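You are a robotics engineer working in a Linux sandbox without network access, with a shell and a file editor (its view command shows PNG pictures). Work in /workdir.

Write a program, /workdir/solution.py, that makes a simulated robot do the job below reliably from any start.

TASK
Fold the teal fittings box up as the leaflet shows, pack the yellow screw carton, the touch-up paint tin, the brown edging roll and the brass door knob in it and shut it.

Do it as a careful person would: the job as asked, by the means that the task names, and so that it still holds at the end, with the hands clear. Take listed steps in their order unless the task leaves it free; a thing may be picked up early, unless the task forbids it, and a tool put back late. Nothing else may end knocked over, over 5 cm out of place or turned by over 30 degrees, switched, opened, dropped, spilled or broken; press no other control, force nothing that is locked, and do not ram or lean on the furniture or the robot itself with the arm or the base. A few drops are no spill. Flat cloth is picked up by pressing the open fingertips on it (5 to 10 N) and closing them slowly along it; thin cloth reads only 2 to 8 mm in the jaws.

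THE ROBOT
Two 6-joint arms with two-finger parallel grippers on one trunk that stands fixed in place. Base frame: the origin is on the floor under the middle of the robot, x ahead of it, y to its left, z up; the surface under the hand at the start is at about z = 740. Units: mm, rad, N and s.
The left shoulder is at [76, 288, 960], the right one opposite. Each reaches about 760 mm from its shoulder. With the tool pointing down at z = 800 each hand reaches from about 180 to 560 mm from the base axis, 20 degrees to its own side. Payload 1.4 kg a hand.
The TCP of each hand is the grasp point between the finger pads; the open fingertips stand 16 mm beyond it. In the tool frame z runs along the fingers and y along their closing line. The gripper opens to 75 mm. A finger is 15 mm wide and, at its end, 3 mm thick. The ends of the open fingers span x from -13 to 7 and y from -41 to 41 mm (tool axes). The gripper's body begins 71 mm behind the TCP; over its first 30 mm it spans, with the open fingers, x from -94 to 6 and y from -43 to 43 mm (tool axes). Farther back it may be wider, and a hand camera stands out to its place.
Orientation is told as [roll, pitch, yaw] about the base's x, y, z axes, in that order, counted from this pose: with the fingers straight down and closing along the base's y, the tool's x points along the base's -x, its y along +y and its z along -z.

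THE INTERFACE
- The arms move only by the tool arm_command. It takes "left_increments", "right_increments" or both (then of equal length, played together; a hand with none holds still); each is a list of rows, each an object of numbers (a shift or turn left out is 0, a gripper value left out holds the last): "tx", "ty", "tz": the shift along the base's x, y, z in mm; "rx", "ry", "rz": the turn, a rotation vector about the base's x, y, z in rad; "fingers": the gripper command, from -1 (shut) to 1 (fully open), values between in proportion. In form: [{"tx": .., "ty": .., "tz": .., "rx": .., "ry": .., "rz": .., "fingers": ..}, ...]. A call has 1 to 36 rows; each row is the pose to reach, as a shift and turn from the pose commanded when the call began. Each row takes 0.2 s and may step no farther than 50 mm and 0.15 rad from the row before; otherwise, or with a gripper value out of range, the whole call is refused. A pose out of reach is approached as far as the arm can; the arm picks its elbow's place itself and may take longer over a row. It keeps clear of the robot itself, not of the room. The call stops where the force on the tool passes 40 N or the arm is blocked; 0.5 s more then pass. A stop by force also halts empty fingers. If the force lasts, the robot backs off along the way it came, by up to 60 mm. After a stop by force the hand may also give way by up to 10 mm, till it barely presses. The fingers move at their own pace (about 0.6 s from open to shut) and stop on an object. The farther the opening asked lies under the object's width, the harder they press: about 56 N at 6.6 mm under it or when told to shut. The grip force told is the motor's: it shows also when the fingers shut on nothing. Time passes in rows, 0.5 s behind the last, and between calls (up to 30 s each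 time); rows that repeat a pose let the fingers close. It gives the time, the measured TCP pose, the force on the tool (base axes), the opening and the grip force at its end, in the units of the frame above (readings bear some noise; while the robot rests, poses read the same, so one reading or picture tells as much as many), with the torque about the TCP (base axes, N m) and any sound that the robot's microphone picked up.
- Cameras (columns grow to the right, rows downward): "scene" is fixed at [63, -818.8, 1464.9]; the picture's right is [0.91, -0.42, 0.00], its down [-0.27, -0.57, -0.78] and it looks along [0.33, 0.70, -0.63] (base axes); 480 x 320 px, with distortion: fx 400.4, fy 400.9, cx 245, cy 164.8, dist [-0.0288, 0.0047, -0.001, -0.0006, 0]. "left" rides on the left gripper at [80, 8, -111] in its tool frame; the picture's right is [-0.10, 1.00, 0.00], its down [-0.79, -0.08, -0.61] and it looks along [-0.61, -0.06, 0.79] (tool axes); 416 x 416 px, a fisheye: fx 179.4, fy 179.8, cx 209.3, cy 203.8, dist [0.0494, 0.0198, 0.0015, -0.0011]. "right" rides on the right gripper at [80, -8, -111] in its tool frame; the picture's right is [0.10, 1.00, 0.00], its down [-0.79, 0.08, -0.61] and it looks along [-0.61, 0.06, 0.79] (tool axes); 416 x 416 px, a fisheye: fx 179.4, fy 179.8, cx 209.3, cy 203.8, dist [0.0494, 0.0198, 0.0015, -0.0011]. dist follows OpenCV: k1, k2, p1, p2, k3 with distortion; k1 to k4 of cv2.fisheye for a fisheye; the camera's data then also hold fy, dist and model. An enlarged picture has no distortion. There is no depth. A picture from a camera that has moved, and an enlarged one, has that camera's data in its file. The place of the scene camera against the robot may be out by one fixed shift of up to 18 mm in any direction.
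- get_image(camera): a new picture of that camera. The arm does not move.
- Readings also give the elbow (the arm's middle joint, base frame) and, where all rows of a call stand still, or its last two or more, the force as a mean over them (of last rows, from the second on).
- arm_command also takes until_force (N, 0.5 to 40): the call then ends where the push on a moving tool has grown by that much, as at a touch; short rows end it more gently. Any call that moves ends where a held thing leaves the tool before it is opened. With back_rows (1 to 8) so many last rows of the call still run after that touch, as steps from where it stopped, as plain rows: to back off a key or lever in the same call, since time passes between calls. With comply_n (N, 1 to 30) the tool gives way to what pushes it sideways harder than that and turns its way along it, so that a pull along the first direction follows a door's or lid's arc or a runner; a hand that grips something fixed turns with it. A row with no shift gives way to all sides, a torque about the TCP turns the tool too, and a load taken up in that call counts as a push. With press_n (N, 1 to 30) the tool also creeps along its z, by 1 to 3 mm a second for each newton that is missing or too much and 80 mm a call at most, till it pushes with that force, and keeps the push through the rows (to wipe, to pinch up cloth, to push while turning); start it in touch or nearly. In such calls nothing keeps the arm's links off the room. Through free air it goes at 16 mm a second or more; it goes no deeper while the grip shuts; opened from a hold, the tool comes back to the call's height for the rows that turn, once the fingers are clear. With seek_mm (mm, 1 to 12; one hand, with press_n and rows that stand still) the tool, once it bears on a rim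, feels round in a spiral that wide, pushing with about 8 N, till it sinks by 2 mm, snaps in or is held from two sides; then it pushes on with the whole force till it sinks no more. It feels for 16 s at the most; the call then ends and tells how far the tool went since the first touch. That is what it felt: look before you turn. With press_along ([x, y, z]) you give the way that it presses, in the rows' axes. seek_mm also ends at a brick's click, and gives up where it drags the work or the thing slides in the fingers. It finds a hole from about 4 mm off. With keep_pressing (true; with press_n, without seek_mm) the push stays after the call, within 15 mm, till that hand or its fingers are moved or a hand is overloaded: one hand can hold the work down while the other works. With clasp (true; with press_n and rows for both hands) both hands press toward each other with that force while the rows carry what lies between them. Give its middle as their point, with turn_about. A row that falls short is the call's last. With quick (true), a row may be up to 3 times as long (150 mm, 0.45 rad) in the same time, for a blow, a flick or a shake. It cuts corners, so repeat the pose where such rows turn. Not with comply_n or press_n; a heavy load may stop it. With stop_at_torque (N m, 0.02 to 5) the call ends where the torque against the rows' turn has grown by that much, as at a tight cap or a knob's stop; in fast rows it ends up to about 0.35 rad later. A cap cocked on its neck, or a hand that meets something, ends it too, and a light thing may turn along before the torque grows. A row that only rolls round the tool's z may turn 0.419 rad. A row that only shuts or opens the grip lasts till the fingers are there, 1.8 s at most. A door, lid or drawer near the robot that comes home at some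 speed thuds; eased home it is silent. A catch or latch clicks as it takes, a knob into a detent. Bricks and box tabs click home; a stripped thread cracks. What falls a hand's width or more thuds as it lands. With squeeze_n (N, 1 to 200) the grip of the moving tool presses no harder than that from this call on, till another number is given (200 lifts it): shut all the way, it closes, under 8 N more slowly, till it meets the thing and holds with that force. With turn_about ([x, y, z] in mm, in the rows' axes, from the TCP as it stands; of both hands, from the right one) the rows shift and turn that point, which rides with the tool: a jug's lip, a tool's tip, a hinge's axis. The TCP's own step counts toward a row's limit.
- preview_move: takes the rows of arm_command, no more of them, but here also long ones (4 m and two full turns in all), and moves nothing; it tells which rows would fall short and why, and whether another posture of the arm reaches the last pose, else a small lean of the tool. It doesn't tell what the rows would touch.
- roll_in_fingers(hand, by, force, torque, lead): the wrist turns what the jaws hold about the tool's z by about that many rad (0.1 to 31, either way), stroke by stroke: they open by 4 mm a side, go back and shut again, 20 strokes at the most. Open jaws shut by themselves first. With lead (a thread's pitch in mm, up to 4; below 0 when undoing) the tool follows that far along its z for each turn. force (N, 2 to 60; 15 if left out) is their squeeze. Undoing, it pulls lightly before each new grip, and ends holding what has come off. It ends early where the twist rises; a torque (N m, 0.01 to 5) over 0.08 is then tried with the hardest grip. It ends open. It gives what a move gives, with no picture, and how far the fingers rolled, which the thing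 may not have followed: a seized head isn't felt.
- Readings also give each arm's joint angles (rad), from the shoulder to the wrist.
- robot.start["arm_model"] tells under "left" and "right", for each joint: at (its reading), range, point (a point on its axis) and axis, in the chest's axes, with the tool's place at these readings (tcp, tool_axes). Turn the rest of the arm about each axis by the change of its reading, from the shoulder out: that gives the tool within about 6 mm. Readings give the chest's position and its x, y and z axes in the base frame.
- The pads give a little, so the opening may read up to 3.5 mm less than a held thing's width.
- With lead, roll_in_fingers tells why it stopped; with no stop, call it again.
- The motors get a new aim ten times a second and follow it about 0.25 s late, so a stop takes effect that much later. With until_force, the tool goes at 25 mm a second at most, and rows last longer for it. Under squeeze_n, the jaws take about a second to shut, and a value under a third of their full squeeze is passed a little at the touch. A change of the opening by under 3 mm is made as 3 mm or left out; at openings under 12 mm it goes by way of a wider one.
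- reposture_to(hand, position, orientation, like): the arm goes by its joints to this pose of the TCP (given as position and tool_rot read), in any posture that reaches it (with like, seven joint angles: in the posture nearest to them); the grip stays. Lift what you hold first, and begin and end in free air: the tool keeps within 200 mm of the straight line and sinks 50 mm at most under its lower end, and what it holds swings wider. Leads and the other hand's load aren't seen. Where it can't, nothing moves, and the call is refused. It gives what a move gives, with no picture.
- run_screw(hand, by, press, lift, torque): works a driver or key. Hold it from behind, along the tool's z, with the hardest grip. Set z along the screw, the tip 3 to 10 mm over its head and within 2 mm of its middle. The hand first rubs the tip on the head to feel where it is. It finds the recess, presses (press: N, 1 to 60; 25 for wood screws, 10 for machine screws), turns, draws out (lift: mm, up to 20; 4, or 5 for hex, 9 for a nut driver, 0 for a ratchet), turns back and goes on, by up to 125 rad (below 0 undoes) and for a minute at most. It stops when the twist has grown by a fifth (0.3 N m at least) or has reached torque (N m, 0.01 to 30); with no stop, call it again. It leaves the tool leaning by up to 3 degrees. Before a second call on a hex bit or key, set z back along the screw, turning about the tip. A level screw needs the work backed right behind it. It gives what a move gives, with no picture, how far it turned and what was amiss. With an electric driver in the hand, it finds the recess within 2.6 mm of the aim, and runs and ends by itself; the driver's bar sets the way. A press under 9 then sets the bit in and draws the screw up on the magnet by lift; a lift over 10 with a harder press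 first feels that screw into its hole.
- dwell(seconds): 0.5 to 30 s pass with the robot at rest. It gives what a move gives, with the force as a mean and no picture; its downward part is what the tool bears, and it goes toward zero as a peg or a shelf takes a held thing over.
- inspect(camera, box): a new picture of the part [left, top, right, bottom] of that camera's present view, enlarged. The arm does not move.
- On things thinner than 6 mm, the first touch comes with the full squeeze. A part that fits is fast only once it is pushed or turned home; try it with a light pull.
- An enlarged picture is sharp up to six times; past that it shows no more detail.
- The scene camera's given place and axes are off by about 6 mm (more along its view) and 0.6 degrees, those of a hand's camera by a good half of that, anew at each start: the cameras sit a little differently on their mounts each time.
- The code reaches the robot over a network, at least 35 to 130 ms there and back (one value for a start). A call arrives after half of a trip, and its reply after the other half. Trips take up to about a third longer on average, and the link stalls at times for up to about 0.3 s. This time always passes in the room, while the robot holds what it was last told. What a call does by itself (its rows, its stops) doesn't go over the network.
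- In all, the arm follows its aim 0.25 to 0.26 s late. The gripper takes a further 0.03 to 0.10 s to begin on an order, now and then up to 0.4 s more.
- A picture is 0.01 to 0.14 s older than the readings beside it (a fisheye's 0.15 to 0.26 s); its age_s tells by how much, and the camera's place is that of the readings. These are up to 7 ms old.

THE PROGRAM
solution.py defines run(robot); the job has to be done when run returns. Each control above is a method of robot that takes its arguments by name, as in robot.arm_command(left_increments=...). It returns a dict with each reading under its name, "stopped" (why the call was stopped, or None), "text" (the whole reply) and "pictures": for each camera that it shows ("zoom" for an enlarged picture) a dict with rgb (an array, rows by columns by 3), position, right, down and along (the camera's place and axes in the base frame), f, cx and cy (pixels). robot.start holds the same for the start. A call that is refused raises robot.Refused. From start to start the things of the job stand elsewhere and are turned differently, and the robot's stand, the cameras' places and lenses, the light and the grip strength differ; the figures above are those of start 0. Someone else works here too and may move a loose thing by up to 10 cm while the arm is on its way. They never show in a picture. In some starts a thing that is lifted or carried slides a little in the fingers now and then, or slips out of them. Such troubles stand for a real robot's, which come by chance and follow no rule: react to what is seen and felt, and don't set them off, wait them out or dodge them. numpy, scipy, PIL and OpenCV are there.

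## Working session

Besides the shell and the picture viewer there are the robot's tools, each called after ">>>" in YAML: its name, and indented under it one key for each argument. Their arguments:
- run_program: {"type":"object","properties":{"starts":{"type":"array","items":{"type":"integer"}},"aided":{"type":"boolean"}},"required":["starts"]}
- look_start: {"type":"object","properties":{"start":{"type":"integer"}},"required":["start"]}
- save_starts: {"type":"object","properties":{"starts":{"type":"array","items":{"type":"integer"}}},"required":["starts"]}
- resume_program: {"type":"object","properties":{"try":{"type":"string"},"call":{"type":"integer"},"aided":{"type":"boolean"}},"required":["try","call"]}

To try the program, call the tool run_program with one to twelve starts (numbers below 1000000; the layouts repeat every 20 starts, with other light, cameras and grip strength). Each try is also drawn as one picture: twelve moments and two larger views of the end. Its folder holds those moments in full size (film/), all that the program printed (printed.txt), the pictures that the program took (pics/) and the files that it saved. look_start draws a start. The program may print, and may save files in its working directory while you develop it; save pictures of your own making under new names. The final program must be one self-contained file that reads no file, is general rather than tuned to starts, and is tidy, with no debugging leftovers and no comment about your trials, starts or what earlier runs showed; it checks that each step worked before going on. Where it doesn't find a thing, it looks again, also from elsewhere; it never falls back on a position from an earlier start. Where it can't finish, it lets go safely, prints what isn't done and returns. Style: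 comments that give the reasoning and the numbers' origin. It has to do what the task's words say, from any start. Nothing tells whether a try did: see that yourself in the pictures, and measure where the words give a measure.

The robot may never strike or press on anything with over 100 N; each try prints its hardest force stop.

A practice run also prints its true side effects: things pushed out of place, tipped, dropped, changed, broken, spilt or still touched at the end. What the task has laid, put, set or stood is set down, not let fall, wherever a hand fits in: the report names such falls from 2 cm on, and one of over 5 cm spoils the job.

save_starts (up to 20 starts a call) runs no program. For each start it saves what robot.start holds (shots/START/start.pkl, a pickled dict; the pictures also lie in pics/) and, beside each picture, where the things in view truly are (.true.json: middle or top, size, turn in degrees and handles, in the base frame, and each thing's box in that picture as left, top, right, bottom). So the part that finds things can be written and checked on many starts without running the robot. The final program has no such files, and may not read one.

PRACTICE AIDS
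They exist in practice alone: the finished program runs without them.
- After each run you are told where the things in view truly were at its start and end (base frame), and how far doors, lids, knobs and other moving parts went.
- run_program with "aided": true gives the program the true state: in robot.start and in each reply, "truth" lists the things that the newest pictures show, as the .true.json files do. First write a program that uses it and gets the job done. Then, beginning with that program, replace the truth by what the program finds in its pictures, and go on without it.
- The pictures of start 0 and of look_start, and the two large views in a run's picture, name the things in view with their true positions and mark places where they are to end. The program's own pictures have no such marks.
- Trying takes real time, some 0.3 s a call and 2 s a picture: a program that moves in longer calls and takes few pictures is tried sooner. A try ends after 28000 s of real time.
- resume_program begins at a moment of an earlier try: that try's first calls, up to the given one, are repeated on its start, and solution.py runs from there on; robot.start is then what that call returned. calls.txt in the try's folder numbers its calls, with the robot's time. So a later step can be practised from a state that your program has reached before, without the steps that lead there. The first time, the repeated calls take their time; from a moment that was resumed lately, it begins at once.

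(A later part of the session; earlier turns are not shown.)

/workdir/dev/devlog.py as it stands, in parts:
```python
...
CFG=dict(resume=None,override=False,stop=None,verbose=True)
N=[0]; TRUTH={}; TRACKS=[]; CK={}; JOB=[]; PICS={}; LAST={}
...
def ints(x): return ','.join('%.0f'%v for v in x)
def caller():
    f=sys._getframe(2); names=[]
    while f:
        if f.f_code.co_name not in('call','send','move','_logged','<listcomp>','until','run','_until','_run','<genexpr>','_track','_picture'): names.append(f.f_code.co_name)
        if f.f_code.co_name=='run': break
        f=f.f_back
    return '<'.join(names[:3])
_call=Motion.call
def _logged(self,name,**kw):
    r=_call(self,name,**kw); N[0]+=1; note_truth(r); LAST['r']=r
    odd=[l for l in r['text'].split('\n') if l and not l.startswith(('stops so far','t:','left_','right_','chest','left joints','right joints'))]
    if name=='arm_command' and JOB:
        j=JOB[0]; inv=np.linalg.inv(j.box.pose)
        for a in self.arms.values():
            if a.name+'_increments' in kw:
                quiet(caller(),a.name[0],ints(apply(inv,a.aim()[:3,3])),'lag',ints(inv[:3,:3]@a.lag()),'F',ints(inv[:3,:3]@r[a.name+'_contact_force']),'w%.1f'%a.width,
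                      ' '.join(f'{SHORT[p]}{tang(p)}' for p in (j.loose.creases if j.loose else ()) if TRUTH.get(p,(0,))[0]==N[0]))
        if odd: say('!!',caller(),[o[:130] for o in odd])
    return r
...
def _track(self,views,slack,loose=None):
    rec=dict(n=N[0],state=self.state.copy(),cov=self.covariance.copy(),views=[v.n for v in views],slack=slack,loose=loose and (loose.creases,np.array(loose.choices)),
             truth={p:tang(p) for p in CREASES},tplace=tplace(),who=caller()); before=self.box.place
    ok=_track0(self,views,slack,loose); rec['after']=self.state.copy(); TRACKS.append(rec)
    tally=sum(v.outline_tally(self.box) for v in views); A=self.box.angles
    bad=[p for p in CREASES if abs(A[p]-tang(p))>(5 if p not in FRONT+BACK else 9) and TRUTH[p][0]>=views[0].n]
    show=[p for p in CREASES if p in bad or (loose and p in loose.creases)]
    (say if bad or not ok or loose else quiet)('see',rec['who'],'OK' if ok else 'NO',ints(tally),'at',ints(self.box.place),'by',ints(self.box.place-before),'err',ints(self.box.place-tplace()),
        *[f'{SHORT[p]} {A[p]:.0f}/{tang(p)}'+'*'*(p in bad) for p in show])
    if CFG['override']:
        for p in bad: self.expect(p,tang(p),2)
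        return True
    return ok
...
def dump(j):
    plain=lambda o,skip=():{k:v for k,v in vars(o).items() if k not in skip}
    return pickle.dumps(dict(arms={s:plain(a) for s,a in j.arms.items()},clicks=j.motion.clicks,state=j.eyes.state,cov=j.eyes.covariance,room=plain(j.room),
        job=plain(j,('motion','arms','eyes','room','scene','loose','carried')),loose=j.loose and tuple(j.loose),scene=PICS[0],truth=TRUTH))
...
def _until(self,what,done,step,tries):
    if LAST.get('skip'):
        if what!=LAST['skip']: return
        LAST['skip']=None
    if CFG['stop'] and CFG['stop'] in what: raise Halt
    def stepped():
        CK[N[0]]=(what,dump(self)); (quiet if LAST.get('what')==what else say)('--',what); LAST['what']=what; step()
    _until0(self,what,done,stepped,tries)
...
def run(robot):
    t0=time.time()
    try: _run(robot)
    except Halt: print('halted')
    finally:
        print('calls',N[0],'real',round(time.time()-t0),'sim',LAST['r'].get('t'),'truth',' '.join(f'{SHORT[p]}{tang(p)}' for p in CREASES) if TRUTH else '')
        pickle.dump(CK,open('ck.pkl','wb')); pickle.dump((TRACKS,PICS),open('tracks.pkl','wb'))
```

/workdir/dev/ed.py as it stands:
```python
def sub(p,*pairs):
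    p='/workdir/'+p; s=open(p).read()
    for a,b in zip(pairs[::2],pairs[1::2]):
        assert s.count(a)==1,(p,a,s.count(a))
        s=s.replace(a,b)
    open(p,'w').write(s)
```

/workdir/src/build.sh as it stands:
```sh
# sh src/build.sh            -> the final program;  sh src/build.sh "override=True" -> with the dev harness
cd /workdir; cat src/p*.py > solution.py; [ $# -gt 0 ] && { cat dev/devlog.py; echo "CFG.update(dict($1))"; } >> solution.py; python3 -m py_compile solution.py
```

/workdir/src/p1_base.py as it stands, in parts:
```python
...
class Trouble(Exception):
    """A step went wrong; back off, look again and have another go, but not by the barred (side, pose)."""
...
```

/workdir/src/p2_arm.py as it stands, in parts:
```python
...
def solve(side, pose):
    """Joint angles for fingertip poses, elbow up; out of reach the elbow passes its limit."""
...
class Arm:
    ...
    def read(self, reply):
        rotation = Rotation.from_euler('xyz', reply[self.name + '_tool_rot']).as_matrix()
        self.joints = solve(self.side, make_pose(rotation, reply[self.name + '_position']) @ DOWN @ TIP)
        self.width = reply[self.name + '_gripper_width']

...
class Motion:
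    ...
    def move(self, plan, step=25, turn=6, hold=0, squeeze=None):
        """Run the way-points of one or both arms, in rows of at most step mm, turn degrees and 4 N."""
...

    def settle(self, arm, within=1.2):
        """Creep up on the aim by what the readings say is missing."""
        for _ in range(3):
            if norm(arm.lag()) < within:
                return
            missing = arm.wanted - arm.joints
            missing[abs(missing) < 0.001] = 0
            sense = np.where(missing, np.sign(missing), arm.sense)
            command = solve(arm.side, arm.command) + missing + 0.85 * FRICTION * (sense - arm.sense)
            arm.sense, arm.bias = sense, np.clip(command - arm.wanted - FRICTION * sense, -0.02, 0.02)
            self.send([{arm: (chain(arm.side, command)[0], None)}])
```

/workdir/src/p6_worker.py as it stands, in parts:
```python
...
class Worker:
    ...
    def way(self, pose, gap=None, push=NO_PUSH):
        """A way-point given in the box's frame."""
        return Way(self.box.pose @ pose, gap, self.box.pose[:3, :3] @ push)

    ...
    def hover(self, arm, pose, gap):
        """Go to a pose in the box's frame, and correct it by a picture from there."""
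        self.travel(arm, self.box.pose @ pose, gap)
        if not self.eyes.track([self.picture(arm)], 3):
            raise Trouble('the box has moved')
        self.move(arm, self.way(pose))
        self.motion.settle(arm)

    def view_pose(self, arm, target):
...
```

>>> resume_program:
  try: "040_start0"
  call: 71
  aided: true

```text
start 0: the program ran to its end; ended at 480 s after 212 calls; force stops 1, the hardest at 40 N; side effects: none; picture: runs/042_start0/film.png
truly, at the start (base frame, mm): teal fittings box middle [331.0, -7.0, 741.0], turned -71.0 degrees; yellow screw carton middle [284.0, 270.0, 752.0], turned -108.0 degrees; teal fittings box inside top [332.0, -6.0, 743.0], turned -71.0 degrees; touch-up paint tin middle [196.0, 156.0, 755.0], turned -155.0 degrees; brown edging roll middle [515.0, -183.0, 751.0], turned -89.0 degrees; brass door knob middle [278.0, -347.0, 753.0], turned 77.0 degrees; teal fittings box left side middle [292.0, 108.0, 741.0], turned to 0.0 degrees (shut 90.0, open 0.0); teal fittings box left back ear middle [387.0, 140.0, 741.0], turned to 0.0 degrees (shut 90.0, open 0.0); teal fittings box back wall middle [426.0, 26.0, 741.0], turned to -0.0 degrees (shut 90.0, open 0.0); teal fittings box left front ear middle [195.0, 75.0, 741.0], turned to -0.0 degrees (shut 90.0, open 0.0); teal fittings box right front ear middle [272.0, -153.0, 741.0], turned to -0.0 degrees (shut 90.0, open 0.0); teal fittings box front wall middle [235.0, -39.0, 741.0], turned to -0.0 degrees (shut 90.0, open 0.0); teal fittings box right side middle [369.0, -121.0, 741.0], turned to 0.0 degrees (shut 90.0, open 0.0); teal fittings box wall top middle [209.0, -47.0, 741.0], turned to -0.0 degrees (shut 90.0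, open 0.0); teal fittings box left lid wing middle [484.0, 162.0, 741.0], turned to 0.0 degrees (shut 90.0, open 0.0); teal fittings box lid middle [517.0, 56.0, 741.0], turned to 0.0 degrees (shut 90.0, open 0.0)
truly, at the end (base frame, mm): teal fittings box middle [354.0, 20.0, 742.0], turned -91.0 degrees; yellow screw carton middle [338.0, 396.0, 752.0], turned -161.0 degrees; teal fittings box inside top [356.0, 20.0, 743.0], turned -91.0 degrees; touch-up paint tin middle [444.0, 416.0, 755.0], turned -136.0 degrees; brown edging roll middle [506.0, -402.0, 751.0], turned -101.0 degrees; brass door knob middle [332.0, -401.0, 753.0], turned 58.0 degrees; teal fittings box left side middle [355.0, 118.0, 766.0], turned to 84.8 degrees (shut 90.0, open 0.0); teal fittings box left front ear middle [253.0, 120.0, 765.0], turned to -0.8 degrees (shut 90.0, open 0.0); teal fittings box front wall middle [253.0, 21.0, 742.0], turned to 0.4 degrees (shut 90.0, open 0.0); teal fittings box left back ear middle [456.0, 117.0, 765.0], turned to -1.0 degrees (shut 90.0, open 0.0); teal fittings box wall top middle [226.0, 22.0, 742.0], turned to -0.0 degrees (shut 90.0, open 0.0); teal fittings box inner wall middle [199.0, 22.0, 742.0], turned to 0.0 degrees (shut 90.0, open 0.0); teal fittings box back wall middle [455.0, 18.0, 742.0], turned to -0.2 degrees (shut 90.0, open 0.0); teal fittings box right side middle [352.0, -80.0, 766.0], turned to 82.5 degrees (shut 90.0, open 0.0); teal fittings box right front ear middle [250.0, -79.0, 765.0], turned to -0.9 degrees (shut 90.0, open 0.0); teal fittings box right back ear middle [453.0, -82.0, 765.0], turned to -1.0 degrees (shut 90.0, open 0.0)
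truly, parts that move: teal fittings box left side turns from 90 (shut) to 0 (open) degrees: 0 at the start, 0 to 142.7 on the way, 84.8 at the end; teal fittings box left back ear turns from 90 (shut) to 0 (open) degrees: 0 at the start, -14 to 0.3 on the way, -1 at the end; teal fittings box back wall turns from 90 (shut) to 0 (open) degrees: -0 at the start, -0.6 to 0.4 on the way, -0.2 at the end; teal fittings box left front ear turns from 90 (shut) to 0 (open) degrees: -0 at the start, -13.7 to 0.2 on the way, -0.8 at the end; teal fittings box right front ear turns from 90 (shut) to 0 (open) degrees: -0 at the start, -13.7 to -0 on the way, -0.9 at the end; teal fittings box front wall turns from 90 (shut) to 0 (open) degrees: -0 at the start, -0 to 0.5 on the way, 0.4 at the end; teal fittings box right side turns from 90 (shut) to 0 (open) degrees: 0 at the start, 0 to 142.7 on the way, 82.5 at the end; teal fittings box wall top turns from 90 (shut) to 0 (open) degrees: -0 at the start, -0 to -0 on the way, -0 at the end
71 -- moving the paint tin aside
84 -- moving the edging roll aside
99 -- moving the door knob aside
114 -- folding the right side up
126 see look<raise_panel<stepped OK 459,10 at 342,-4,19 by 0,1,-0 err 11,2,1 rs 6/7.6
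142 see look<raise_panel<stepped OK 450,18 at 341,-1,19 by -0,2,-1 err 10,3,1 rs 16/17.3
159 see look<raise_panel<stepped OK 516,18 at 339,-3,20 by -1,-1,1 err 10,-1,2 rs 49/45.7
175 see look<raise_panel<stepped OK 553,11 at 339,0,20 by -0,-1,1 err 10,0,1 rs 86/84.9
175 -- folding the left side up
188 !! prise<raise_panel<stepped ['stopped in row 4 (left hand): the force on the tool passed its limit at 40 N (the readings are from after the stop); the commanded']
folding the left side up: stopped in row 4 (left hand): the force on the tool passed its limit at 40 N (the readings are from after the stop); the commanded pose is now the measured one
200 see find_box<recover OK 769,12 at 339,-0,20 by 1,-0,0 err 10,1,1 ls 2/1.3
216 see look<raise_panel<stepped OK 396,3 at 338,1,20 by 0,3,0 err 9,1,1 ls 8/8.1
234 see look<raise_panel<stepped OK 393,5 at 341,-3,20 by 4,-3,0 err 9,1,0 ls 16/15.9
251 see look<raise_panel<stepped OK 450,5 at 341,-8,20 by -1,-4,-1 err 10,2,1 ls 48/45.4
283 see look<raise_panel<stepped OK 527,5 at 363,20,0 by -5,-0,-1 err 9,0,1 ls 85/84.8
halted
calls 283 real 480 sim None truth fw0.4 wt-0.0 iw0.0 bw-0.2 lid0.0 flap0.0 ls84.8 lfe-0.8 lbe-1.0 lw1.3 rs82.5 rfe-0.9 rbe-1.0 rw0.2
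```

```bash
cd /workdir && awk '$1>=114 && $1<=215' runs/042_start0/full.txt | grep -v "travel<" | cut -c1-150
```

```text
114 pinpoint park<stepped 344,-400,0 off 4,0 0.81
114 -- folding the right side up
116 see hover<prise<raise_panel OK 124,4 at 341,-5,20 by 1,0,0 err 10,2,1
117 hover<prise<raise_panel r 0,-113,47 lag -0,1,-1 F -1,-0,-1 w75.0 
118 settle<hover<prise r 0,-112,47 lag -1,-1,-0 F -0,0,-2 w75.0 
119 prise<raise_panel<stepped r 0,-114,15 lag -1,1,-1 F 1,1,2 w75.0 
120 prise<raise_panel<stepped r 0,-114,3 lag -1,-2,-0 F 0,0,17 w75.0 rs0.0
121 prise<raise_panel<stepped r 0,-110,3 lag -1,-4,-1 F -3,-4,21 w65.5 rs0.1
122 prise<raise_panel<stepped r 0,-107,13 lag -1,-2,-1 F -3,-4,20 w63.1 rs25.7
123 prise<raise_panel<stepped r 0,-114,64 lag 0,-0,2 F 4,1,-1 w75.0 rs7.6
126 see look<raise_panel<stepped OK 459,10 at 342,-4,19 by 0,1,-0 err 11,2,1 rs 6/7.6
126 -- folding the right side up
128 see hover<prise<raise_panel OK 120,4 at 341,-4,19 by -0,-0,0 err 10,2,1
129 hover<prise<raise_panel r 0,-114,48 lag 1,-1,-2 F 0,1,1 w75.0 
130 settle<hover<prise r 1,-116,47 lag -3,-0,-1 F -2,-1,-2 w75.0 
131 settle<hover<prise r -0,-114,47 lag 2,0,2 F 2,-0,-2 w75.0 
132 settle<hover<prise r 0,-115,48 lag 0,0,0 F -2,-0,2 w75.0 
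133 prise<raise_panel<stepped r 0,-114,15 lag 0,-1,2 F 0,-1,2 w75.0 
134 settle<prise<raise_panel r -0,-113,15 lag -1,0,-1 F 1,0,1 w75.0 
135 prise<raise_panel<stepped r 0,-114,3 lag -1,0,0 F -1,1,17 w74.8 rs7.6
136 prise<raise_panel<stepped r 0,-110,3 lag -2,-3,-0 F -2,-3,22 w67.0 rs7.6
137 prise<raise_panel<stepped r 0,-109,11 lag -1,-1,-1 F -2,-5,20 w64.8 rs27.3
138 prise<raise_panel<stepped r 0,-106,17 lag -2,-3,-1 F -0,-3,22 w55.6 rs42.4
139 prise<raise_panel<stepped r 0,-114,64 lag 1,2,-0 F 0,1,-1 w75.0 rs17.3
142 see look<raise_panel<stepped OK 450,18 at 341,-1,19 by -0,2,-1 err 10,3,1 rs 16/17.3
142 -- folding the right side up
144 see hover<fold<raise_panel OK 110,6 at 340,-2,19 by -1,-1,-0 err 9,2,1
145 hover<fold<raise_panel r 0,-141,42 lag 3,2,-1 F 4,-2,-1 w25.8 
146 settle<hover<fold r 1,-141,42 lag -3,0,-1 F 1,0,-1 w25.8 
147 settle<hover<fold r 0,-141,42 lag 0,-0,-0 F -7,3,1 w25.8 
148 fold<raise_panel<stepped r 0,-142,12 lag 2,0,3 F 1,-1,2 w25.8 
149 settle<fold<raise_panel r 1,-142,12 lag -3,-0,-2 F -4,2,2 w25.8 
150 settle<fold<raise_panel r 0,-142,12 lag 0,1,-2 F 2,-2,-2 w25.8 
151 settle<fold<raise_panel r 1,-142,12 lag -1,0,2 F 2,-1,-2 w25.8 
152 fold<raise_panel<stepped r 0,-127,12 lag 1,-1,1 F 3,-1,0 w25.8 rs17.3
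153 grip_card<crease<fold r 0,-119,29 lag 0,3,5 F 3,-1,-1 w1.9 rs45.1
154 crease<fold<raise_panel r 0,-93,37 lag 0,4,4 F -6,-3,2 w1.9 rs92.4
155 crease<fold<raise_panel r 0,-117,31 lag 1,-0,3 F -3,2,2 w1.9 rs54.7
156 let_go<crease<fold r 0,-151,80 lag 0,-0,1 F -0,-0,-3 w74.7 rs45.7
159 see look<raise_panel<stepped OK 516,18 at 339,-3,20 by -1,-1,1 err 10,-1,2 rs 49/45.7
159 -- folding the right side up
161 see hover<fold<raise_panel OK 232,0 at 339,1,19 by -1,4,-1 err 10,3,1
162 hover<fold<raise_panel r 0,-145,57 lag 0,-3,0 F 4,-2,-2 w25.6 
163 settle<hover<fold r 1,-146,57 lag -1,2,1 F -1,0,-1 w25.6 
164 settle<hover<fold r -0,-144,57 lag 3,-1,0 F -0,0,2 w25.6 
165 settle<hover<fold r 1,-144,57 lag -4,1,-1 F -1,1,2 w25.6 
166 fold<raise_panel<stepped r -0,-136,43 lag -1,-0,-0 F -0,-1,4 w25.6 
167 fold<raise_panel<stepped r 0,-115,20 lag -0,2,-0 F 0,-1,2 w25.6 rs45.7
168 grip_card<crease<fold r 0,-113,21 lag -0,2,-0 F 2,-1,0 w2.1 rs50.2
169 crease<fold<raise_panel r 0,-75,16 lag 4,4,13 F -6,-6,6 w2.4 rs140.4
171 crease<fold<raise_panel r 0,-97,28 lag 1,2,1 F 5,1,-2 w2.1 rs87.8
172 let_go<crease<fold r -15,-99,85 lag -1,2,1 F 3,-0,-3 w74.7 rs84.9
175 see look<raise_panel<stepped OK 553,11 at 339,0,20 by -0,-1,1 err 10,0,1 rs 86/84.9
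175 -- folding the left side up
178 see hover<prise<raise_panel OK 89,4 at 338,0,20 by -0,-0,0 err 9,0,1
179 hover<prise<raise_panel l 0,114,46 lag 1,0,-1 F 1,-2,0 w74.8 
180 settle<hover<prise l -0,114,46 lag 2,-0,-0 F 5,-3,-2 w74.8 
181 settle<hover<prise l -0,114,46 lag -1,-1,1 F 3,-3,-1 w74.8 
182 settle<hover<prise l -1,113,46 lag -1,2,1 F -1,3,1 w74.8 
183 prise<raise_panel<stepped l 0,114,13 lag -2,0,0 F -2,1,2 w74.8 
184 settle<prise<raise_panel l 0,114,13 lag -1,1,-0 F 0,-2,1 w74.8 
185 settle<prise<raise_panel l -0,114,13 lag 3,-2,1 F -0,1,-2 w74.8 
186 settle<prise<raise_panel l 2,115,13 lag -2,2,1 F 3,-5,-2 w74.8 
187 prise<raise_panel<stepped l 0,114,1 lag -1,4,-1 F 1,-0,15 w74.7 ls1.2
188 prise<raise_panel<stepped l 0,110,2 lag -3,2,1 F -0,-1,-0 w62.7 ls1.3
188 !! prise<raise_panel<stepped ['stopped in row 4 (left hand): the force on the tool passed its limit at 40 N (the readings are from after the stop)
189 release_all<recover l -2,114,38 lag -1,0,-1 F 0,-2,-2 w74.7 ls1.3
200 see find_box<recover OK 769,12 at 339,-0,20 by 1,-0,0 err 10,1,1 ls 2/1.3
200 -- folding the left side up
202 see hover<prise<raise_panel OK 86,3 at 338,-2,20 by -1,-1,-0 err 9,-1,1
203 hover<prise<raise_panel l -0,114,47 lag -4,4,-3 F -0,2,1 w74.7 
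204 settle<hover<prise l 0,114,46 lag 2,-2,1 F -2,4,1 w74.7 
205 settle<hover<prise l 0,113,47 lag 0,0,1 F 0,0,1 w74.7 
206 prise<raise_panel<stepped l 0,114,13 lag 0,-2,0 F 1,0,2 w74.7 
207 settle<prise<raise_panel l -1,114,13 lag 1,0,-1 F 1,-2,-1 w74.7 
208 settle<prise<raise_panel l -0,114,13 lag -1,0,1 F -1,1,-2 w74.7 
209 settle<prise<raise_panel l -1,114,13 lag 2,-3,0 F -1,-1,1 w74.7 
210 prise<raise_panel<stepped l 0,114,1 lag -2,3,-1 F -0,1,16 w74.5 ls1.3
211 prise<raise_panel<stepped l 0,110,2 lag -3,3,-1 F 0,4,19 w65.2 ls1.8
212 prise<raise_panel<stepped l 0,107,12 lag -1,-0,-3 F 2,-1,14 w41.5 ls8.1
213 prise<raise_panel<stepped l 0,114,63 lag 1,1,-0 F 3,-4,-2 w75.0 ls8.1
```

```bash
cd /workdir && head -3 runs/042_start0/calls.txt | cut -c1-150; tail -2 runs/042_start0/calls.txt | cut -c1-150; wc -l runs/042_start0/calls.txt
```

```text
1 0.8 s reposture_to
2 1.6 s reposture_to
3 5.0 s arm_command
282 480.2 s get_image
283 480.4 s inspect
283 runs/042_start0/calls.txt
```

```bash
cd /workdir && python3 - <<'EOF'
exec(open('dev/ed.py').read())
sub('src/p6_worker.py','''        """Go to a pose in the box's frame, and correct it by a picture from there."""''','''        """Go to a pose in the box's frame; a picture from there corrects the moves that follow."""''',
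'''            raise Trouble('the box has moved')
        self.move(arm, self.way(pose))
        self.motion.settle(arm)
''','''            raise Trouble('the box has moved')
''')
sub('src/p2_arm.py','within=1.2','within=1.8')
sub('dev/devlog.py','''    r=_call(self,name,**kw); N[0]+=1;''','''    t0=time.time(); q0={s:a.joints for s,a in self.arms.items()}
    r=_call(self,name,**kw); N[0]+=1; SPENT[name]=SPENT.get(name,np.zeros(2))+[1,time.time()-t0]; LAST['t']=r.get('t',LAST.get('t'))
    for a in self.arms.values():
        if a.name+'_increments' in kw: JL.append((N[0],caller(),a.side,q0[a.side],a.joints,a.wanted,solve(a.side,a.command),a.sense.copy(),a.push.copy(),len(kw[a.name+'_increments'])))
    pass;''',"N=[0];","N=[0]; SPENT={}; JL=[];",
"    if CFG['stop'] and CFG['stop'] in what: raise Halt","    if CFG['stop'] and CFG['stop'] in what: CK[N[0]]=(what,dump(self)); raise Halt",
"LAST['r'].get('t'),","LAST['t'],{k[:5]:ints(v) for k,v in SPENT.items()},",
"pickle.dump(CK,open('ck.pkl','wb'));","pickle.dump(CK,open('ck.pkl','wb')); pickle.dump(JL,open('jl.pkl','wb'));",
"(say if bad or not ok or loose else quiet)","(say if bad or not ok else quiet)")
EOF
sh src/build.sh "override=True,resume=('042',251),stop='left wing',verbose=True"
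```

```text
(no output)
```

>>> resume_program:
  try: "042_start0"
  call: 251
  aided: true

```text
start 0: the program ran to its end; ended at 1321 s after 384 calls; force stops 1, the hardest at 40 N; side effects: none; picture: runs/043_start0/film.png
truly, at the start (base frame, mm): teal fittings box middle [331.0, -7.0, 741.0], turned -71.0 degrees; yellow screw carton middle [284.0, 270.0, 752.0], turned -108.0 degrees; teal fittings box inside top [332.0, -6.0, 743.0], turned -71.0 degrees; touch-up paint tin middle [196.0, 156.0, 755.0], turned -155.0 degrees; brown edging roll middle [515.0, -183.0, 751.0], turned -89.0 degrees; brass door knob middle [278.0, -347.0, 753.0], turned 77.0 degrees; teal fittings box left side middle [292.0, 108.0, 741.0], turned to 0.0 degrees (shut 90.0, open 0.0); teal fittings box left back ear middle [387.0, 140.0, 741.0], turned to 0.0 degrees (shut 90.0, open 0.0); teal fittings box back wall middle [426.0, 26.0, 741.0], turned to -0.0 degrees (shut 90.0, open 0.0); teal fittings box left front ear middle [195.0, 75.0, 741.0], turned to -0.0 degrees (shut 90.0, open 0.0); teal fittings box right front ear middle [272.0, -153.0, 741.0], turned to -0.0 degrees (shut 90.0, open 0.0); teal fittings box front wall middle [235.0, -39.0, 741.0], turned to -0.0 degrees (shut 90.0, open 0.0); teal fittings box right side middle [369.0, -121.0, 741.0], turned to 0.0 degrees (shut 90.0, open 0.0); teal fittings box wall top middle [209.0, -47.0, 741.0], turned to -0.0 degrees (shut 90.0, open 0.0); teal fittings box left lid wing middle [484.0, 162.0, 741.0], turned to 0.0 degrees (shut 90.0, open 0.0); teal fittings box lid middle [517.0, 56.0, 741.0], turned to 0.0 degrees (shut 90.0, open 0.0)
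truly, at the end (base frame, mm): teal fittings box middle [435.0, 21.0, 742.0], turned -66.0 degrees; yellow screw carton middle [338.0, 396.0, 752.0], turned -161.0 degrees; teal fittings box inside top [437.0, 21.0, 743.0], turned -66.0 degrees; touch-up paint tin middle [444.0, 416.0, 755.0], turned -136.0 degrees; brown edging roll middle [506.0, -402.0, 751.0], turned -101.0 degrees; brass door knob middle [332.0, -401.0, 753.0], turned 58.0 degrees; teal fittings box left side middle [394.0, 114.0, 765.0], turned to 76.4 degrees (shut 90.0, open 0.0); teal fittings box left back ear middle [477.0, 122.0, 771.0], turned to 78.3 degrees (shut 90.0, open 0.0); teal fittings box left lid wing middle [573.0, 202.0, 742.0], turned to 0.9 degrees (shut 90.0, open 0.0); fittings box leaflet middle [682.0, -353.0, 873.0], turned -91.0 degrees; teal fittings box right front ear middle [395.0, -75.0, 769.0], turned to 85.9 degrees (shut 90.0, open 0.0); teal fittings box left front ear middle [337.0, 58.0, 772.0], turned to 85.3 degrees (shut 90.0, open 0.0); teal fittings box inner wall middle [304.0, -37.0, 771.0], turned to 40.4 degrees (shut 90.0, open 0.0); teal fittings box right side middle [476.0, -71.0, 765.0], turned to 81.8 degrees (shut 90.0, open 0.0); teal fittings box wall top middle [319.0, -31.0, 751.0], turned to 4.6 degrees (shut 90.0, open 0.0); pin-on hinge middle [378.0, -855.0, 759.0], turned -90.0 degrees
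truly, parts that move: teal fittings box left side turns from 90 (shut) to 0 (open) degrees: 0 at the start, 0 to 143.4 on the way, 76.4 at the end; teal fittings box left back ear turns from 90 (shut) to 0 (open) degrees: 0 at the start, -16.5 to 145.8 on the way, 78.3 at the end; teal fittings box back wall turns from 90 (shut) to 0 (open) degrees: -0 at the start, -1.4 to 5.3 on the way, 0 at the end; teal fittings box left front ear turns from 90 (shut) to 0 (open) degrees: -0 at the start, -16.1 to 144.2 on the way, 85.3 at the end; teal fittings box right front ear turns from 90 (shut) to 0 (open) degrees: -0 at the start, -13.7 to 144.2 on the way, 85.9 at the end; teal fittings box front wall turns from 90 (shut) to 0 (open) degrees: -0 at the start, -6.6 to 24.5 on the way, 9.8 at the end; teal fittings box right side turns from 90 (shut) to 0 (open) degrees: 0 at the start, 0 to 142.7 on the way, 81.8 at the end; teal fittings box wall top turns from 90 (shut) to 0 (open) degrees: -0 at the start, -0 to 17.3 on the way, 4.6 at the end
lding the left front ear in: a pose was out of reach
295 !! release_all<recover ["left hand out of reach, approached as far as the arm can: row 1 (row 1: the arm would meet the robot's body; short by 6.0 mm and 0"]
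folding the left front ear in: a pose was out of reach
331 see look<bring<fold_ear OK 433,3 at 349,-1,-0 by -1,-1,-0 err 9,1,1 wt -10/0.0*
340 !! fold_ear<stepped ["left hand out of reach, approached as far as the arm can: row 2 (row 2: the arm would meet the robot's body; short by 6.0 mm and 0"]
folding the left front ear in: a pose was out of reach
341 !! release_all<recover ["left hand out of reach, approached as far as the arm can: row 1 (row 1: the arm would meet the robot's body; short by 6.0 mm and 0"]
folding the left front ear in: a pose was out of reach
382 -- folding the left back ear in
393 -- letting go of the box
394 -- folding the right front ear in
419 -- folding the right back ear in
430 -- letting go of the box
431 -- locking the front wall
454 !! crease<curl_front<form_front ['stopped in row 10 (right hand): the held thing left the tool; the commanded pose is now the measured one']
locking the front wall: stopped in row 10 (right hand): the held thing left the tool; the commanded pose is now the measured one
473 !! travel<hover<curl_front ["right hand out of reach, approached as far as the arm can: row 32 (row 32: the arm would meet the robot's body; short by 10.0 mm a"]
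locking the front wall: a pose was out of reach
518 see look<curl_front<form_front OK 526,36 at 443,28,23 by 2,2,1 err 7,4,1 fw 12/7.3 wt 12/5.8 iw 24/38.2*
locking the front wall: the fingers read 2.5 mm, not the double wall
locking the front wall: the fingers read 2.5 mm, not the double wall
locking the front wall: the fingers read 2.5 mm, not the double wall
locking the front wall: the fingers read 2.5 mm, not the double wall
619 see find_box<recover OK 820,8 at 443,26,24 by 0,-2,-0 err 8,5,1 fw 11/9.6 wt 13/4.7 iw 30/40.3*
locking the front wall: the fingers read 2.5 mm, not the double wall
Not done: locking the front wall, folding the left wing in, folding the right wing in, folding the flap in, raising the back wall, packing the screw carton, packing the paint tin, packing the edging roll, packing the door knob, shutting the lid
calls 635 real 1528 sim 1321.2 {'arm_c': '258,1210', 'get_i': '94,124', 'inspe': '22,19', 'dwell': '6,130', 'repos': '4,4'} truth fw9.8 wt4.6 iw40.4 bw0.0 lid-0.0 flap0.0 ls76.4 lfe85.3 lbe78.3 lw0.9 rs81.8 rfe85.9 rbe86.2 rw1.1
```

```bash
cd /workdir; awk '$1>=278 && $1<=297' runs/043_start0/full.txt | cut -c1-210; echo; awk '$1>=322 && $1<=345' runs/043_start0/full.txt | cut -c1-170; echo;  awk '$1>=360 && $1<=455' runs/043_start0/full.txt | grep -v "travel<" | cut -c1-150
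```

```text
278 travel<hover<take_hold l -10,100,64 lag 2,0,-0 F -1,-0,1 w39.9 
279 see hover<take_hold<bring OK 126,1 at 360,23,1 by -1,-3,1 err 8,-2,2
280 take_hold<bring<fold_ear l 0,99,27 lag 1,-0,0 F -1,1,1 w39.9 
281 grip_card<take_hold<bring l 0,99,27 lag 1,-0,-0 F -1,1,3 w2.1 
282 bring<fold_ear<stepped l 6,105,27 lag -1,-1,-0 F -3,0,0 w2.1 
283 let_go<drop_holds<bring l -16,104,85 lag 3,1,2 F 1,1,-2 w75.0 
286 see look<bring<fold_ear OK 449,5 at 363,29,-0 by -2,-1,-0 err 9,1,1
287 travel<rest<best l -57,400,120 lag 0,1,-1 F -2,-3,0 w75.0 
288 travel<hover<take_hold r -10,-103,63 lag -3,-2,-4 F 0,-1,2 w39.9 
289 see hover<take_hold<hold_side OK 91,3 at 364,35,-1 by 0,6,-1 err 10,7,-0
290 take_hold<hold_side<fold_ear r 0,-100,27 lag -4,-3,-4 F -1,0,3 w39.9 
291 grip_card<take_hold<hold_side r 0,-100,27 lag -4,-3,-5 F 1,0,2 w2.1 
292 travel<hover<fold_ear l -105,106,64 lag 0,-1,-1 F 0,0,3 w43.9 
293 see hover<fold_ear<stepped OK 103,0 at 363,30,-1 by -0,-5,0 err 7,2,1
294 fold_ear<stepped l -111,101,27 lag 1,5,14 F 0,1,2 w43.9 
294 !! fold_ear<stepped ["left hand out of reach, approached as far as the arm can: row 3 (row 3: the arm would meet the robot's body; short by 7.0 mm and 0"]
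295 release_all<recover l -105,111,75 lag -6,-6,-34 F -0,1,2 w43.9 
295 !! release_all<recover ["left hand out of reach, approached as far as the arm can: row 1 (row 1: the arm would meet the robot's body; short by 6.0 mm and 0"]
296 release_all<recover l -111,105,76 lag -0,2,-3 F -3,1,-2 w64.0 
297 release_all<recover r -12,-103,56 lag -4,-4,-3 F 2,1,-1 w22.1 

322 see hover<take_hold<bring OK 107,3 at 354,-4,0 by -1,-2,0 err 9,-3,1
323 take_hold<bring<fold_ear l 0,100,27 lag 2,-2,1 F -0,-0,3 w39.8 
324 grip_card<take_hold<bring l 0,100,27 lag 2,-2,1 F -0,-0,2 w2.1 
325 bring<fold_ear<stepped l -3,104,27 lag 4,-3,2 F 2,-2,-1 w2.1 
326 settle<bring<fold_ear l -3,104,27 lag 1,-1,2 F 2,-3,-2 w2.1 
327 settle<bring<fold_ear l -3,104,27 lag 1,0,1 F -2,2,2 w2.1 
328 let_go<drop_holds<bring l -16,109,84 lag -0,2,2 F 3,-2,-2 w74.8 
331 see look<bring<fold_ear OK 433,3 at 349,-1,-0 by -1,-1,-0 err 9,1,1 wt -10/0.0*
332 travel<rest<best l -41,431,120 lag -0,0,0 F -2,-5,0 w74.8 
333 travel<hover<take_hold r -10,-104,64 lag -3,-2,-4 F 2,-0,2 w40.0 
334 see hover<take_hold<hold_side OK 98,6 at 350,5,-1 by 1,6,-1 err 10,7,-0
335 take_hold<hold_side<fold_ear r -0,-100,27 lag -5,-3,-5 F -5,-2,1 w40.0 
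336 grip_card<take_hold<hold_side r 0,-100,27 lag -3,-1,-5 F -2,-1,1 w2.1 
337 travel<hover<fold_ear l -105,112,63 lag -0,1,28 F 1,-1,2 w43.9 
338 travel<hover<fold_ear l -105,112,63 lag -2,1,-1 F -1,1,3 w43.9 
339 see hover<fold_ear<stepped OK 105,0 at 350,1,-1 by -0,-3,0 err 9,1,1
340 fold_ear<stepped l -111,102,26 lag 2,12,21 F -1,3,-0 w43.9 
340 !! fold_ear<stepped ["left hand out of reach, approached as far as the arm can: row 2 (row 2: the arm would meet the robot's body; short by 6.0 mm and 0"]
341 release_all<recover l -109,114,82 lag -0,0,-36 F 1,1,1 w43.9 
341 !! release_all<recover ["left hand out of reach, approached as far as the arm can: row 1 (row 1: the arm would meet the robot's body; short by 6.0 mm and 0"]
342 release_all<recover l -104,123,80 lag -2,-1,0 F -0,-1,-3 w63.9 
343 release_all<recover r -11,-102,56 lag -5,-3,-3 F 4,3,-2 w22.1 
344 travel<rest<release_all l -48,428,120 lag -1,-1,-3 F -1,-1,2 w75.0 

360 bring<fold_ear<stepped l 16,103,27 lag -3,1,-2 F -3,1,-0 w2.1 
361 settle<bring<fold_ear l 16,103,26 lag 2,-1,1 F -1,-0,-4 w1.9 
362 settle<bring<fold_ear l 16,103,26 lag -0,-0,-0 F 3,-2,-1 w1.9 
363 let_go<drop_holds<bring l -16,112,84 lag -1,-0,-0 F 3,-1,-2 w74.8 
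366 see look<bring<fold_ear OK 518,4 at 382,0,7 by 2,0,-0 err 9,1,1
369 see hover<take_hold<hold_side OK 110,3 at 382,6,6 by 1,5,-1 err 9,7,0
370 take_hold<hold_side<fold_ear r -0,-100,27 lag -6,-2,-5 F -3,-1,2 w39.8 
371 grip_card<take_hold<hold_side r 0,-100,27 lag -6,-2,-5 F -2,-0,2 w1.9 
373 see hover<fold_ear<stepped OK 109,1 at 381,3,7 by -1,-3,1 err 7,3,1
374 fold_ear<stepped l -111,104,26 lag -3,2,-3 F 1,1,2 w43.9 
375 grip_card<crease<fold_ear l -106,83,30 lag 1,2,-1 F -3,4,2 w1.9 lfe30.7
376 crease<fold_ear<stepped l -42,81,31 lag -3,1,-1 F -1,3,3 w1.9 lfe144.0
378 crease<fold_ear<stepped l -75,64,34 lag -1,1,-0 F 1,0,-3 w1.9 lfe87.8
379 let_go<crease<fold_ear l -74,95,85 lag 1,-1,2 F 2,-3,-2 w75.0 lfe85.8
382 see look<fold_ear<stepped OK 457,9 at 382,7,7 by 1,5,0 err 9,3,1 lfe 85/85.8
382 -- folding the left back ear in
384 see hover<fold_ear<stepped OK 89,2 at 383,3,8 by 1,-4,1 err 10,-1,2
385 fold_ear<stepped l 111,105,26 lag -1,1,-2 F 4,-1,-0 w43.9 
386 grip_card<crease<fold_ear l 111,102,26 lag -1,2,-2 F -4,2,1 w1.9 lbe-1.3
387 crease<fold_ear<stepped l 41,81,31 lag -2,3,-2 F 4,-4,-1 w1.9 lbe145.7
389 crease<fold_ear<stepped l 75,65,35 lag -2,3,-3 F -6,5,0 w1.9 lbe87.7
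390 let_go<crease<fold_ear l 75,79,93 lag -0,1,-2 F -2,1,-3 w75.0 lbe86.8
393 see look<fold_ear<stepped OK 474,7 at 381,8,7 by -2,5,-1 err 8,3,0 lbe 86/86.8
393 -- letting go of the box
394 let_go<drop_holds<stepped r -16,-109,83 lag -4,-1,-2 F -1,2,-3 w74.8 
394 -- folding the right front ear in
397 see hover<take_hold<bring OK 106,5 at 381,8,7 by -1,-1,-0 err 8,3,0
398 take_hold<bring<fold_ear l 0,102,26 lag -1,1,-3 F -3,4,1 w40.0 
399 grip_card<take_hold<bring l 0,102,26 lag 1,-1,-2 F -2,1,2 w2.1 
400 bring<fold_ear<stepped l 0,125,26 lag -0,1,-1 F 1,-2,-2 w2.1 
401 let_go<drop_holds<bring l -16,115,83 lag -0,1,-0 F 0,-1,-3 w75.0 
404 see look<bring<fold_ear OK 476,2 at 363,31,-0 by -2,1,-0 err 8,2,1
406 see hover<take_hold<hold_side OK 124,4 at 362,31,-1 by -1,-0,-0 err 7,2,0
407 take_hold<hold_side<fold_ear l -0,102,26 lag -3,1,-3 F -0,1,2 w40.0 
408 grip_card<take_hold<hold_side l 0,102,26 lag -2,-0,-2 F -2,0,1 w2.1 
410 see hover<fold_ear<stepped OK 111,0 at 364,32,-0 by 2,1,0 err 9,2,1
411 fold_ear<stepped r -111,-101,27 lag -5,-4,-3 F -3,-1,3 w43.9 
412 grip_card<crease<fold_ear r -106,-81,30 lag 0,-5,-2 F -3,-3,2 w1.9 rfe31.2
413 crease<fold_ear<stepped r -41,-79,30 lag -6,-2,-2 F -6,-3,1 w1.9 rfe143.9
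415 crease<fold_ear<stepped r -74,-63,32 lag -4,-3,-2 F 1,0,-3 w1.9 rfe87.2
416 let_go<crease<fold_ear r -74,-92,85 lag -3,-3,-3 F -1,0,-4 w75.0 rfe85.8
419 see look<fold_ear<stepped OK 467,14 at 363,28,-1 by -1,-4,-1 err 9,3,1 rfe 85/85.8
419 -- folding the right back ear in
421 see hover<fold_ear<stepped OK 90,0 at 362,32,-2 by -1,4,-1 err 8,7,0
422 fold_ear<stepped r 111,-102,26 lag -2,-2,-2 F 1,-1,2 w43.9 
423 grip_card<crease<fold_ear r 111,-102,26 lag -2,-2,-3 F -2,-2,2 w2.1 rbe-0.8
424 crease<fold_ear<stepped r 42,-81,31 lag -2,-5,-5 F 4,2,-1 w2.1 rbe146.1
426 crease<fold_ear<stepped r 75,-65,35 lag -3,-6,-4 F -0,1,0 w2.1 rbe87.7
427 let_go<crease<fold_ear r 75,-78,93 lag -1,-3,-4 F -2,-1,-2 w74.8 rbe87.0
430 see look<fold_ear<stepped OK 470,20 at 361,27,-1 by -1,-5,0 err 9,2,1 rbe 87/87.0
430 -- letting go of the box
431 let_go<drop_holds<stepped l -16,115,83 lag 1,-1,-0 F -0,-1,-3 w74.8 
431 -- locking the front wall
434 see hover<take_hold<bring OK 113,4 at 361,28,-1 by -1,0,0 err 9,3,1
435 take_hold<bring<curl_front l 0,103,26 lag -2,0,-1 F -3,0,2 w39.9 
436 grip_card<take_hold<bring l 0,103,26 lag -1,-1,-2 F -3,1,1 w2.1 
437 bring<curl_front<form_front l 42,98,26 lag -2,1,-2 F -3,2,2 w2.1 
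438 settle<bring<curl_front l 42,98,26 lag -0,-0,0 F -1,-0,-3 w2.1 
439 let_go<drop_holds<bring l -16,116,83 lag 0,1,-1 F 3,-1,-2 w75.0 
442 see look<bring<curl_front OK 483,0 at 446,30,23 by 1,0,-0 err 8,4,1
444 see hover<take_hold<hold_side OK 118,5 at 446,30,23 by 1,0,0 err 8,4,1
445 take_hold<hold_side<curl_front l 0,103,26 lag -1,-1,-1 F -2,1,2 w40.0 
446 grip_card<take_hold<hold_side l 0,103,26 lag -0,-1,-1 F -3,1,1 w2.1 
448 see hover<curl_front<form_front OK 152,0 at 446,30,22 by 0,-1,-0 err 8,4,0
449 curl_front<form_front<stepped l 5,103,39 lag 3,0,-0 F -4,3,1 w2.1 fw0.4 wt-0.0 iw0.0
450 curl_front<form_front<stepped r -162,-20,29 lag -6,-3,-2 F -2,-0,3 w43.9 fw0.4 wt-0.0 iw0.0
451 grip_card<curl_front<form_front r -162,-20,29 lag -0,-1,2 F -2,0,3 w3.4 fw-6.6 wt6.7 iw8.1
452 curl_front<form_front<stepped l 0,103,26 lag 7,4,1 F 5,-1,-2 w2.1 fw11.6 wt11.2 iw11.0
452 curl_front<form_front<stepped r -145,-20,40 lag -10,-2,-5 F -3,0,-3 w2.2 fw11.6 wt11.2 iw11.0
453 grip_card<crease<curl_front r -145,-20,40 lag -10,-2,-5 F -3,-0,-4 w2.2 fw11.6 wt11.4 iw11.1
454 crease<curl_front<form_front r -107,-20,62 lag -17,-1,-7 F -0,1,0 w0.0 fw1.5 wt0.0 iw2.4
454 !! crease<curl_front<form_front ['stopped in row 10 (right hand): the held thing left the tool; the commanded pose is now the measured one']
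455 release_all<recover l -3,113,60 lag 5,5,-4 F 4,-2,-2 w22.1 fw1.1 wt0.1 iw2.4
```

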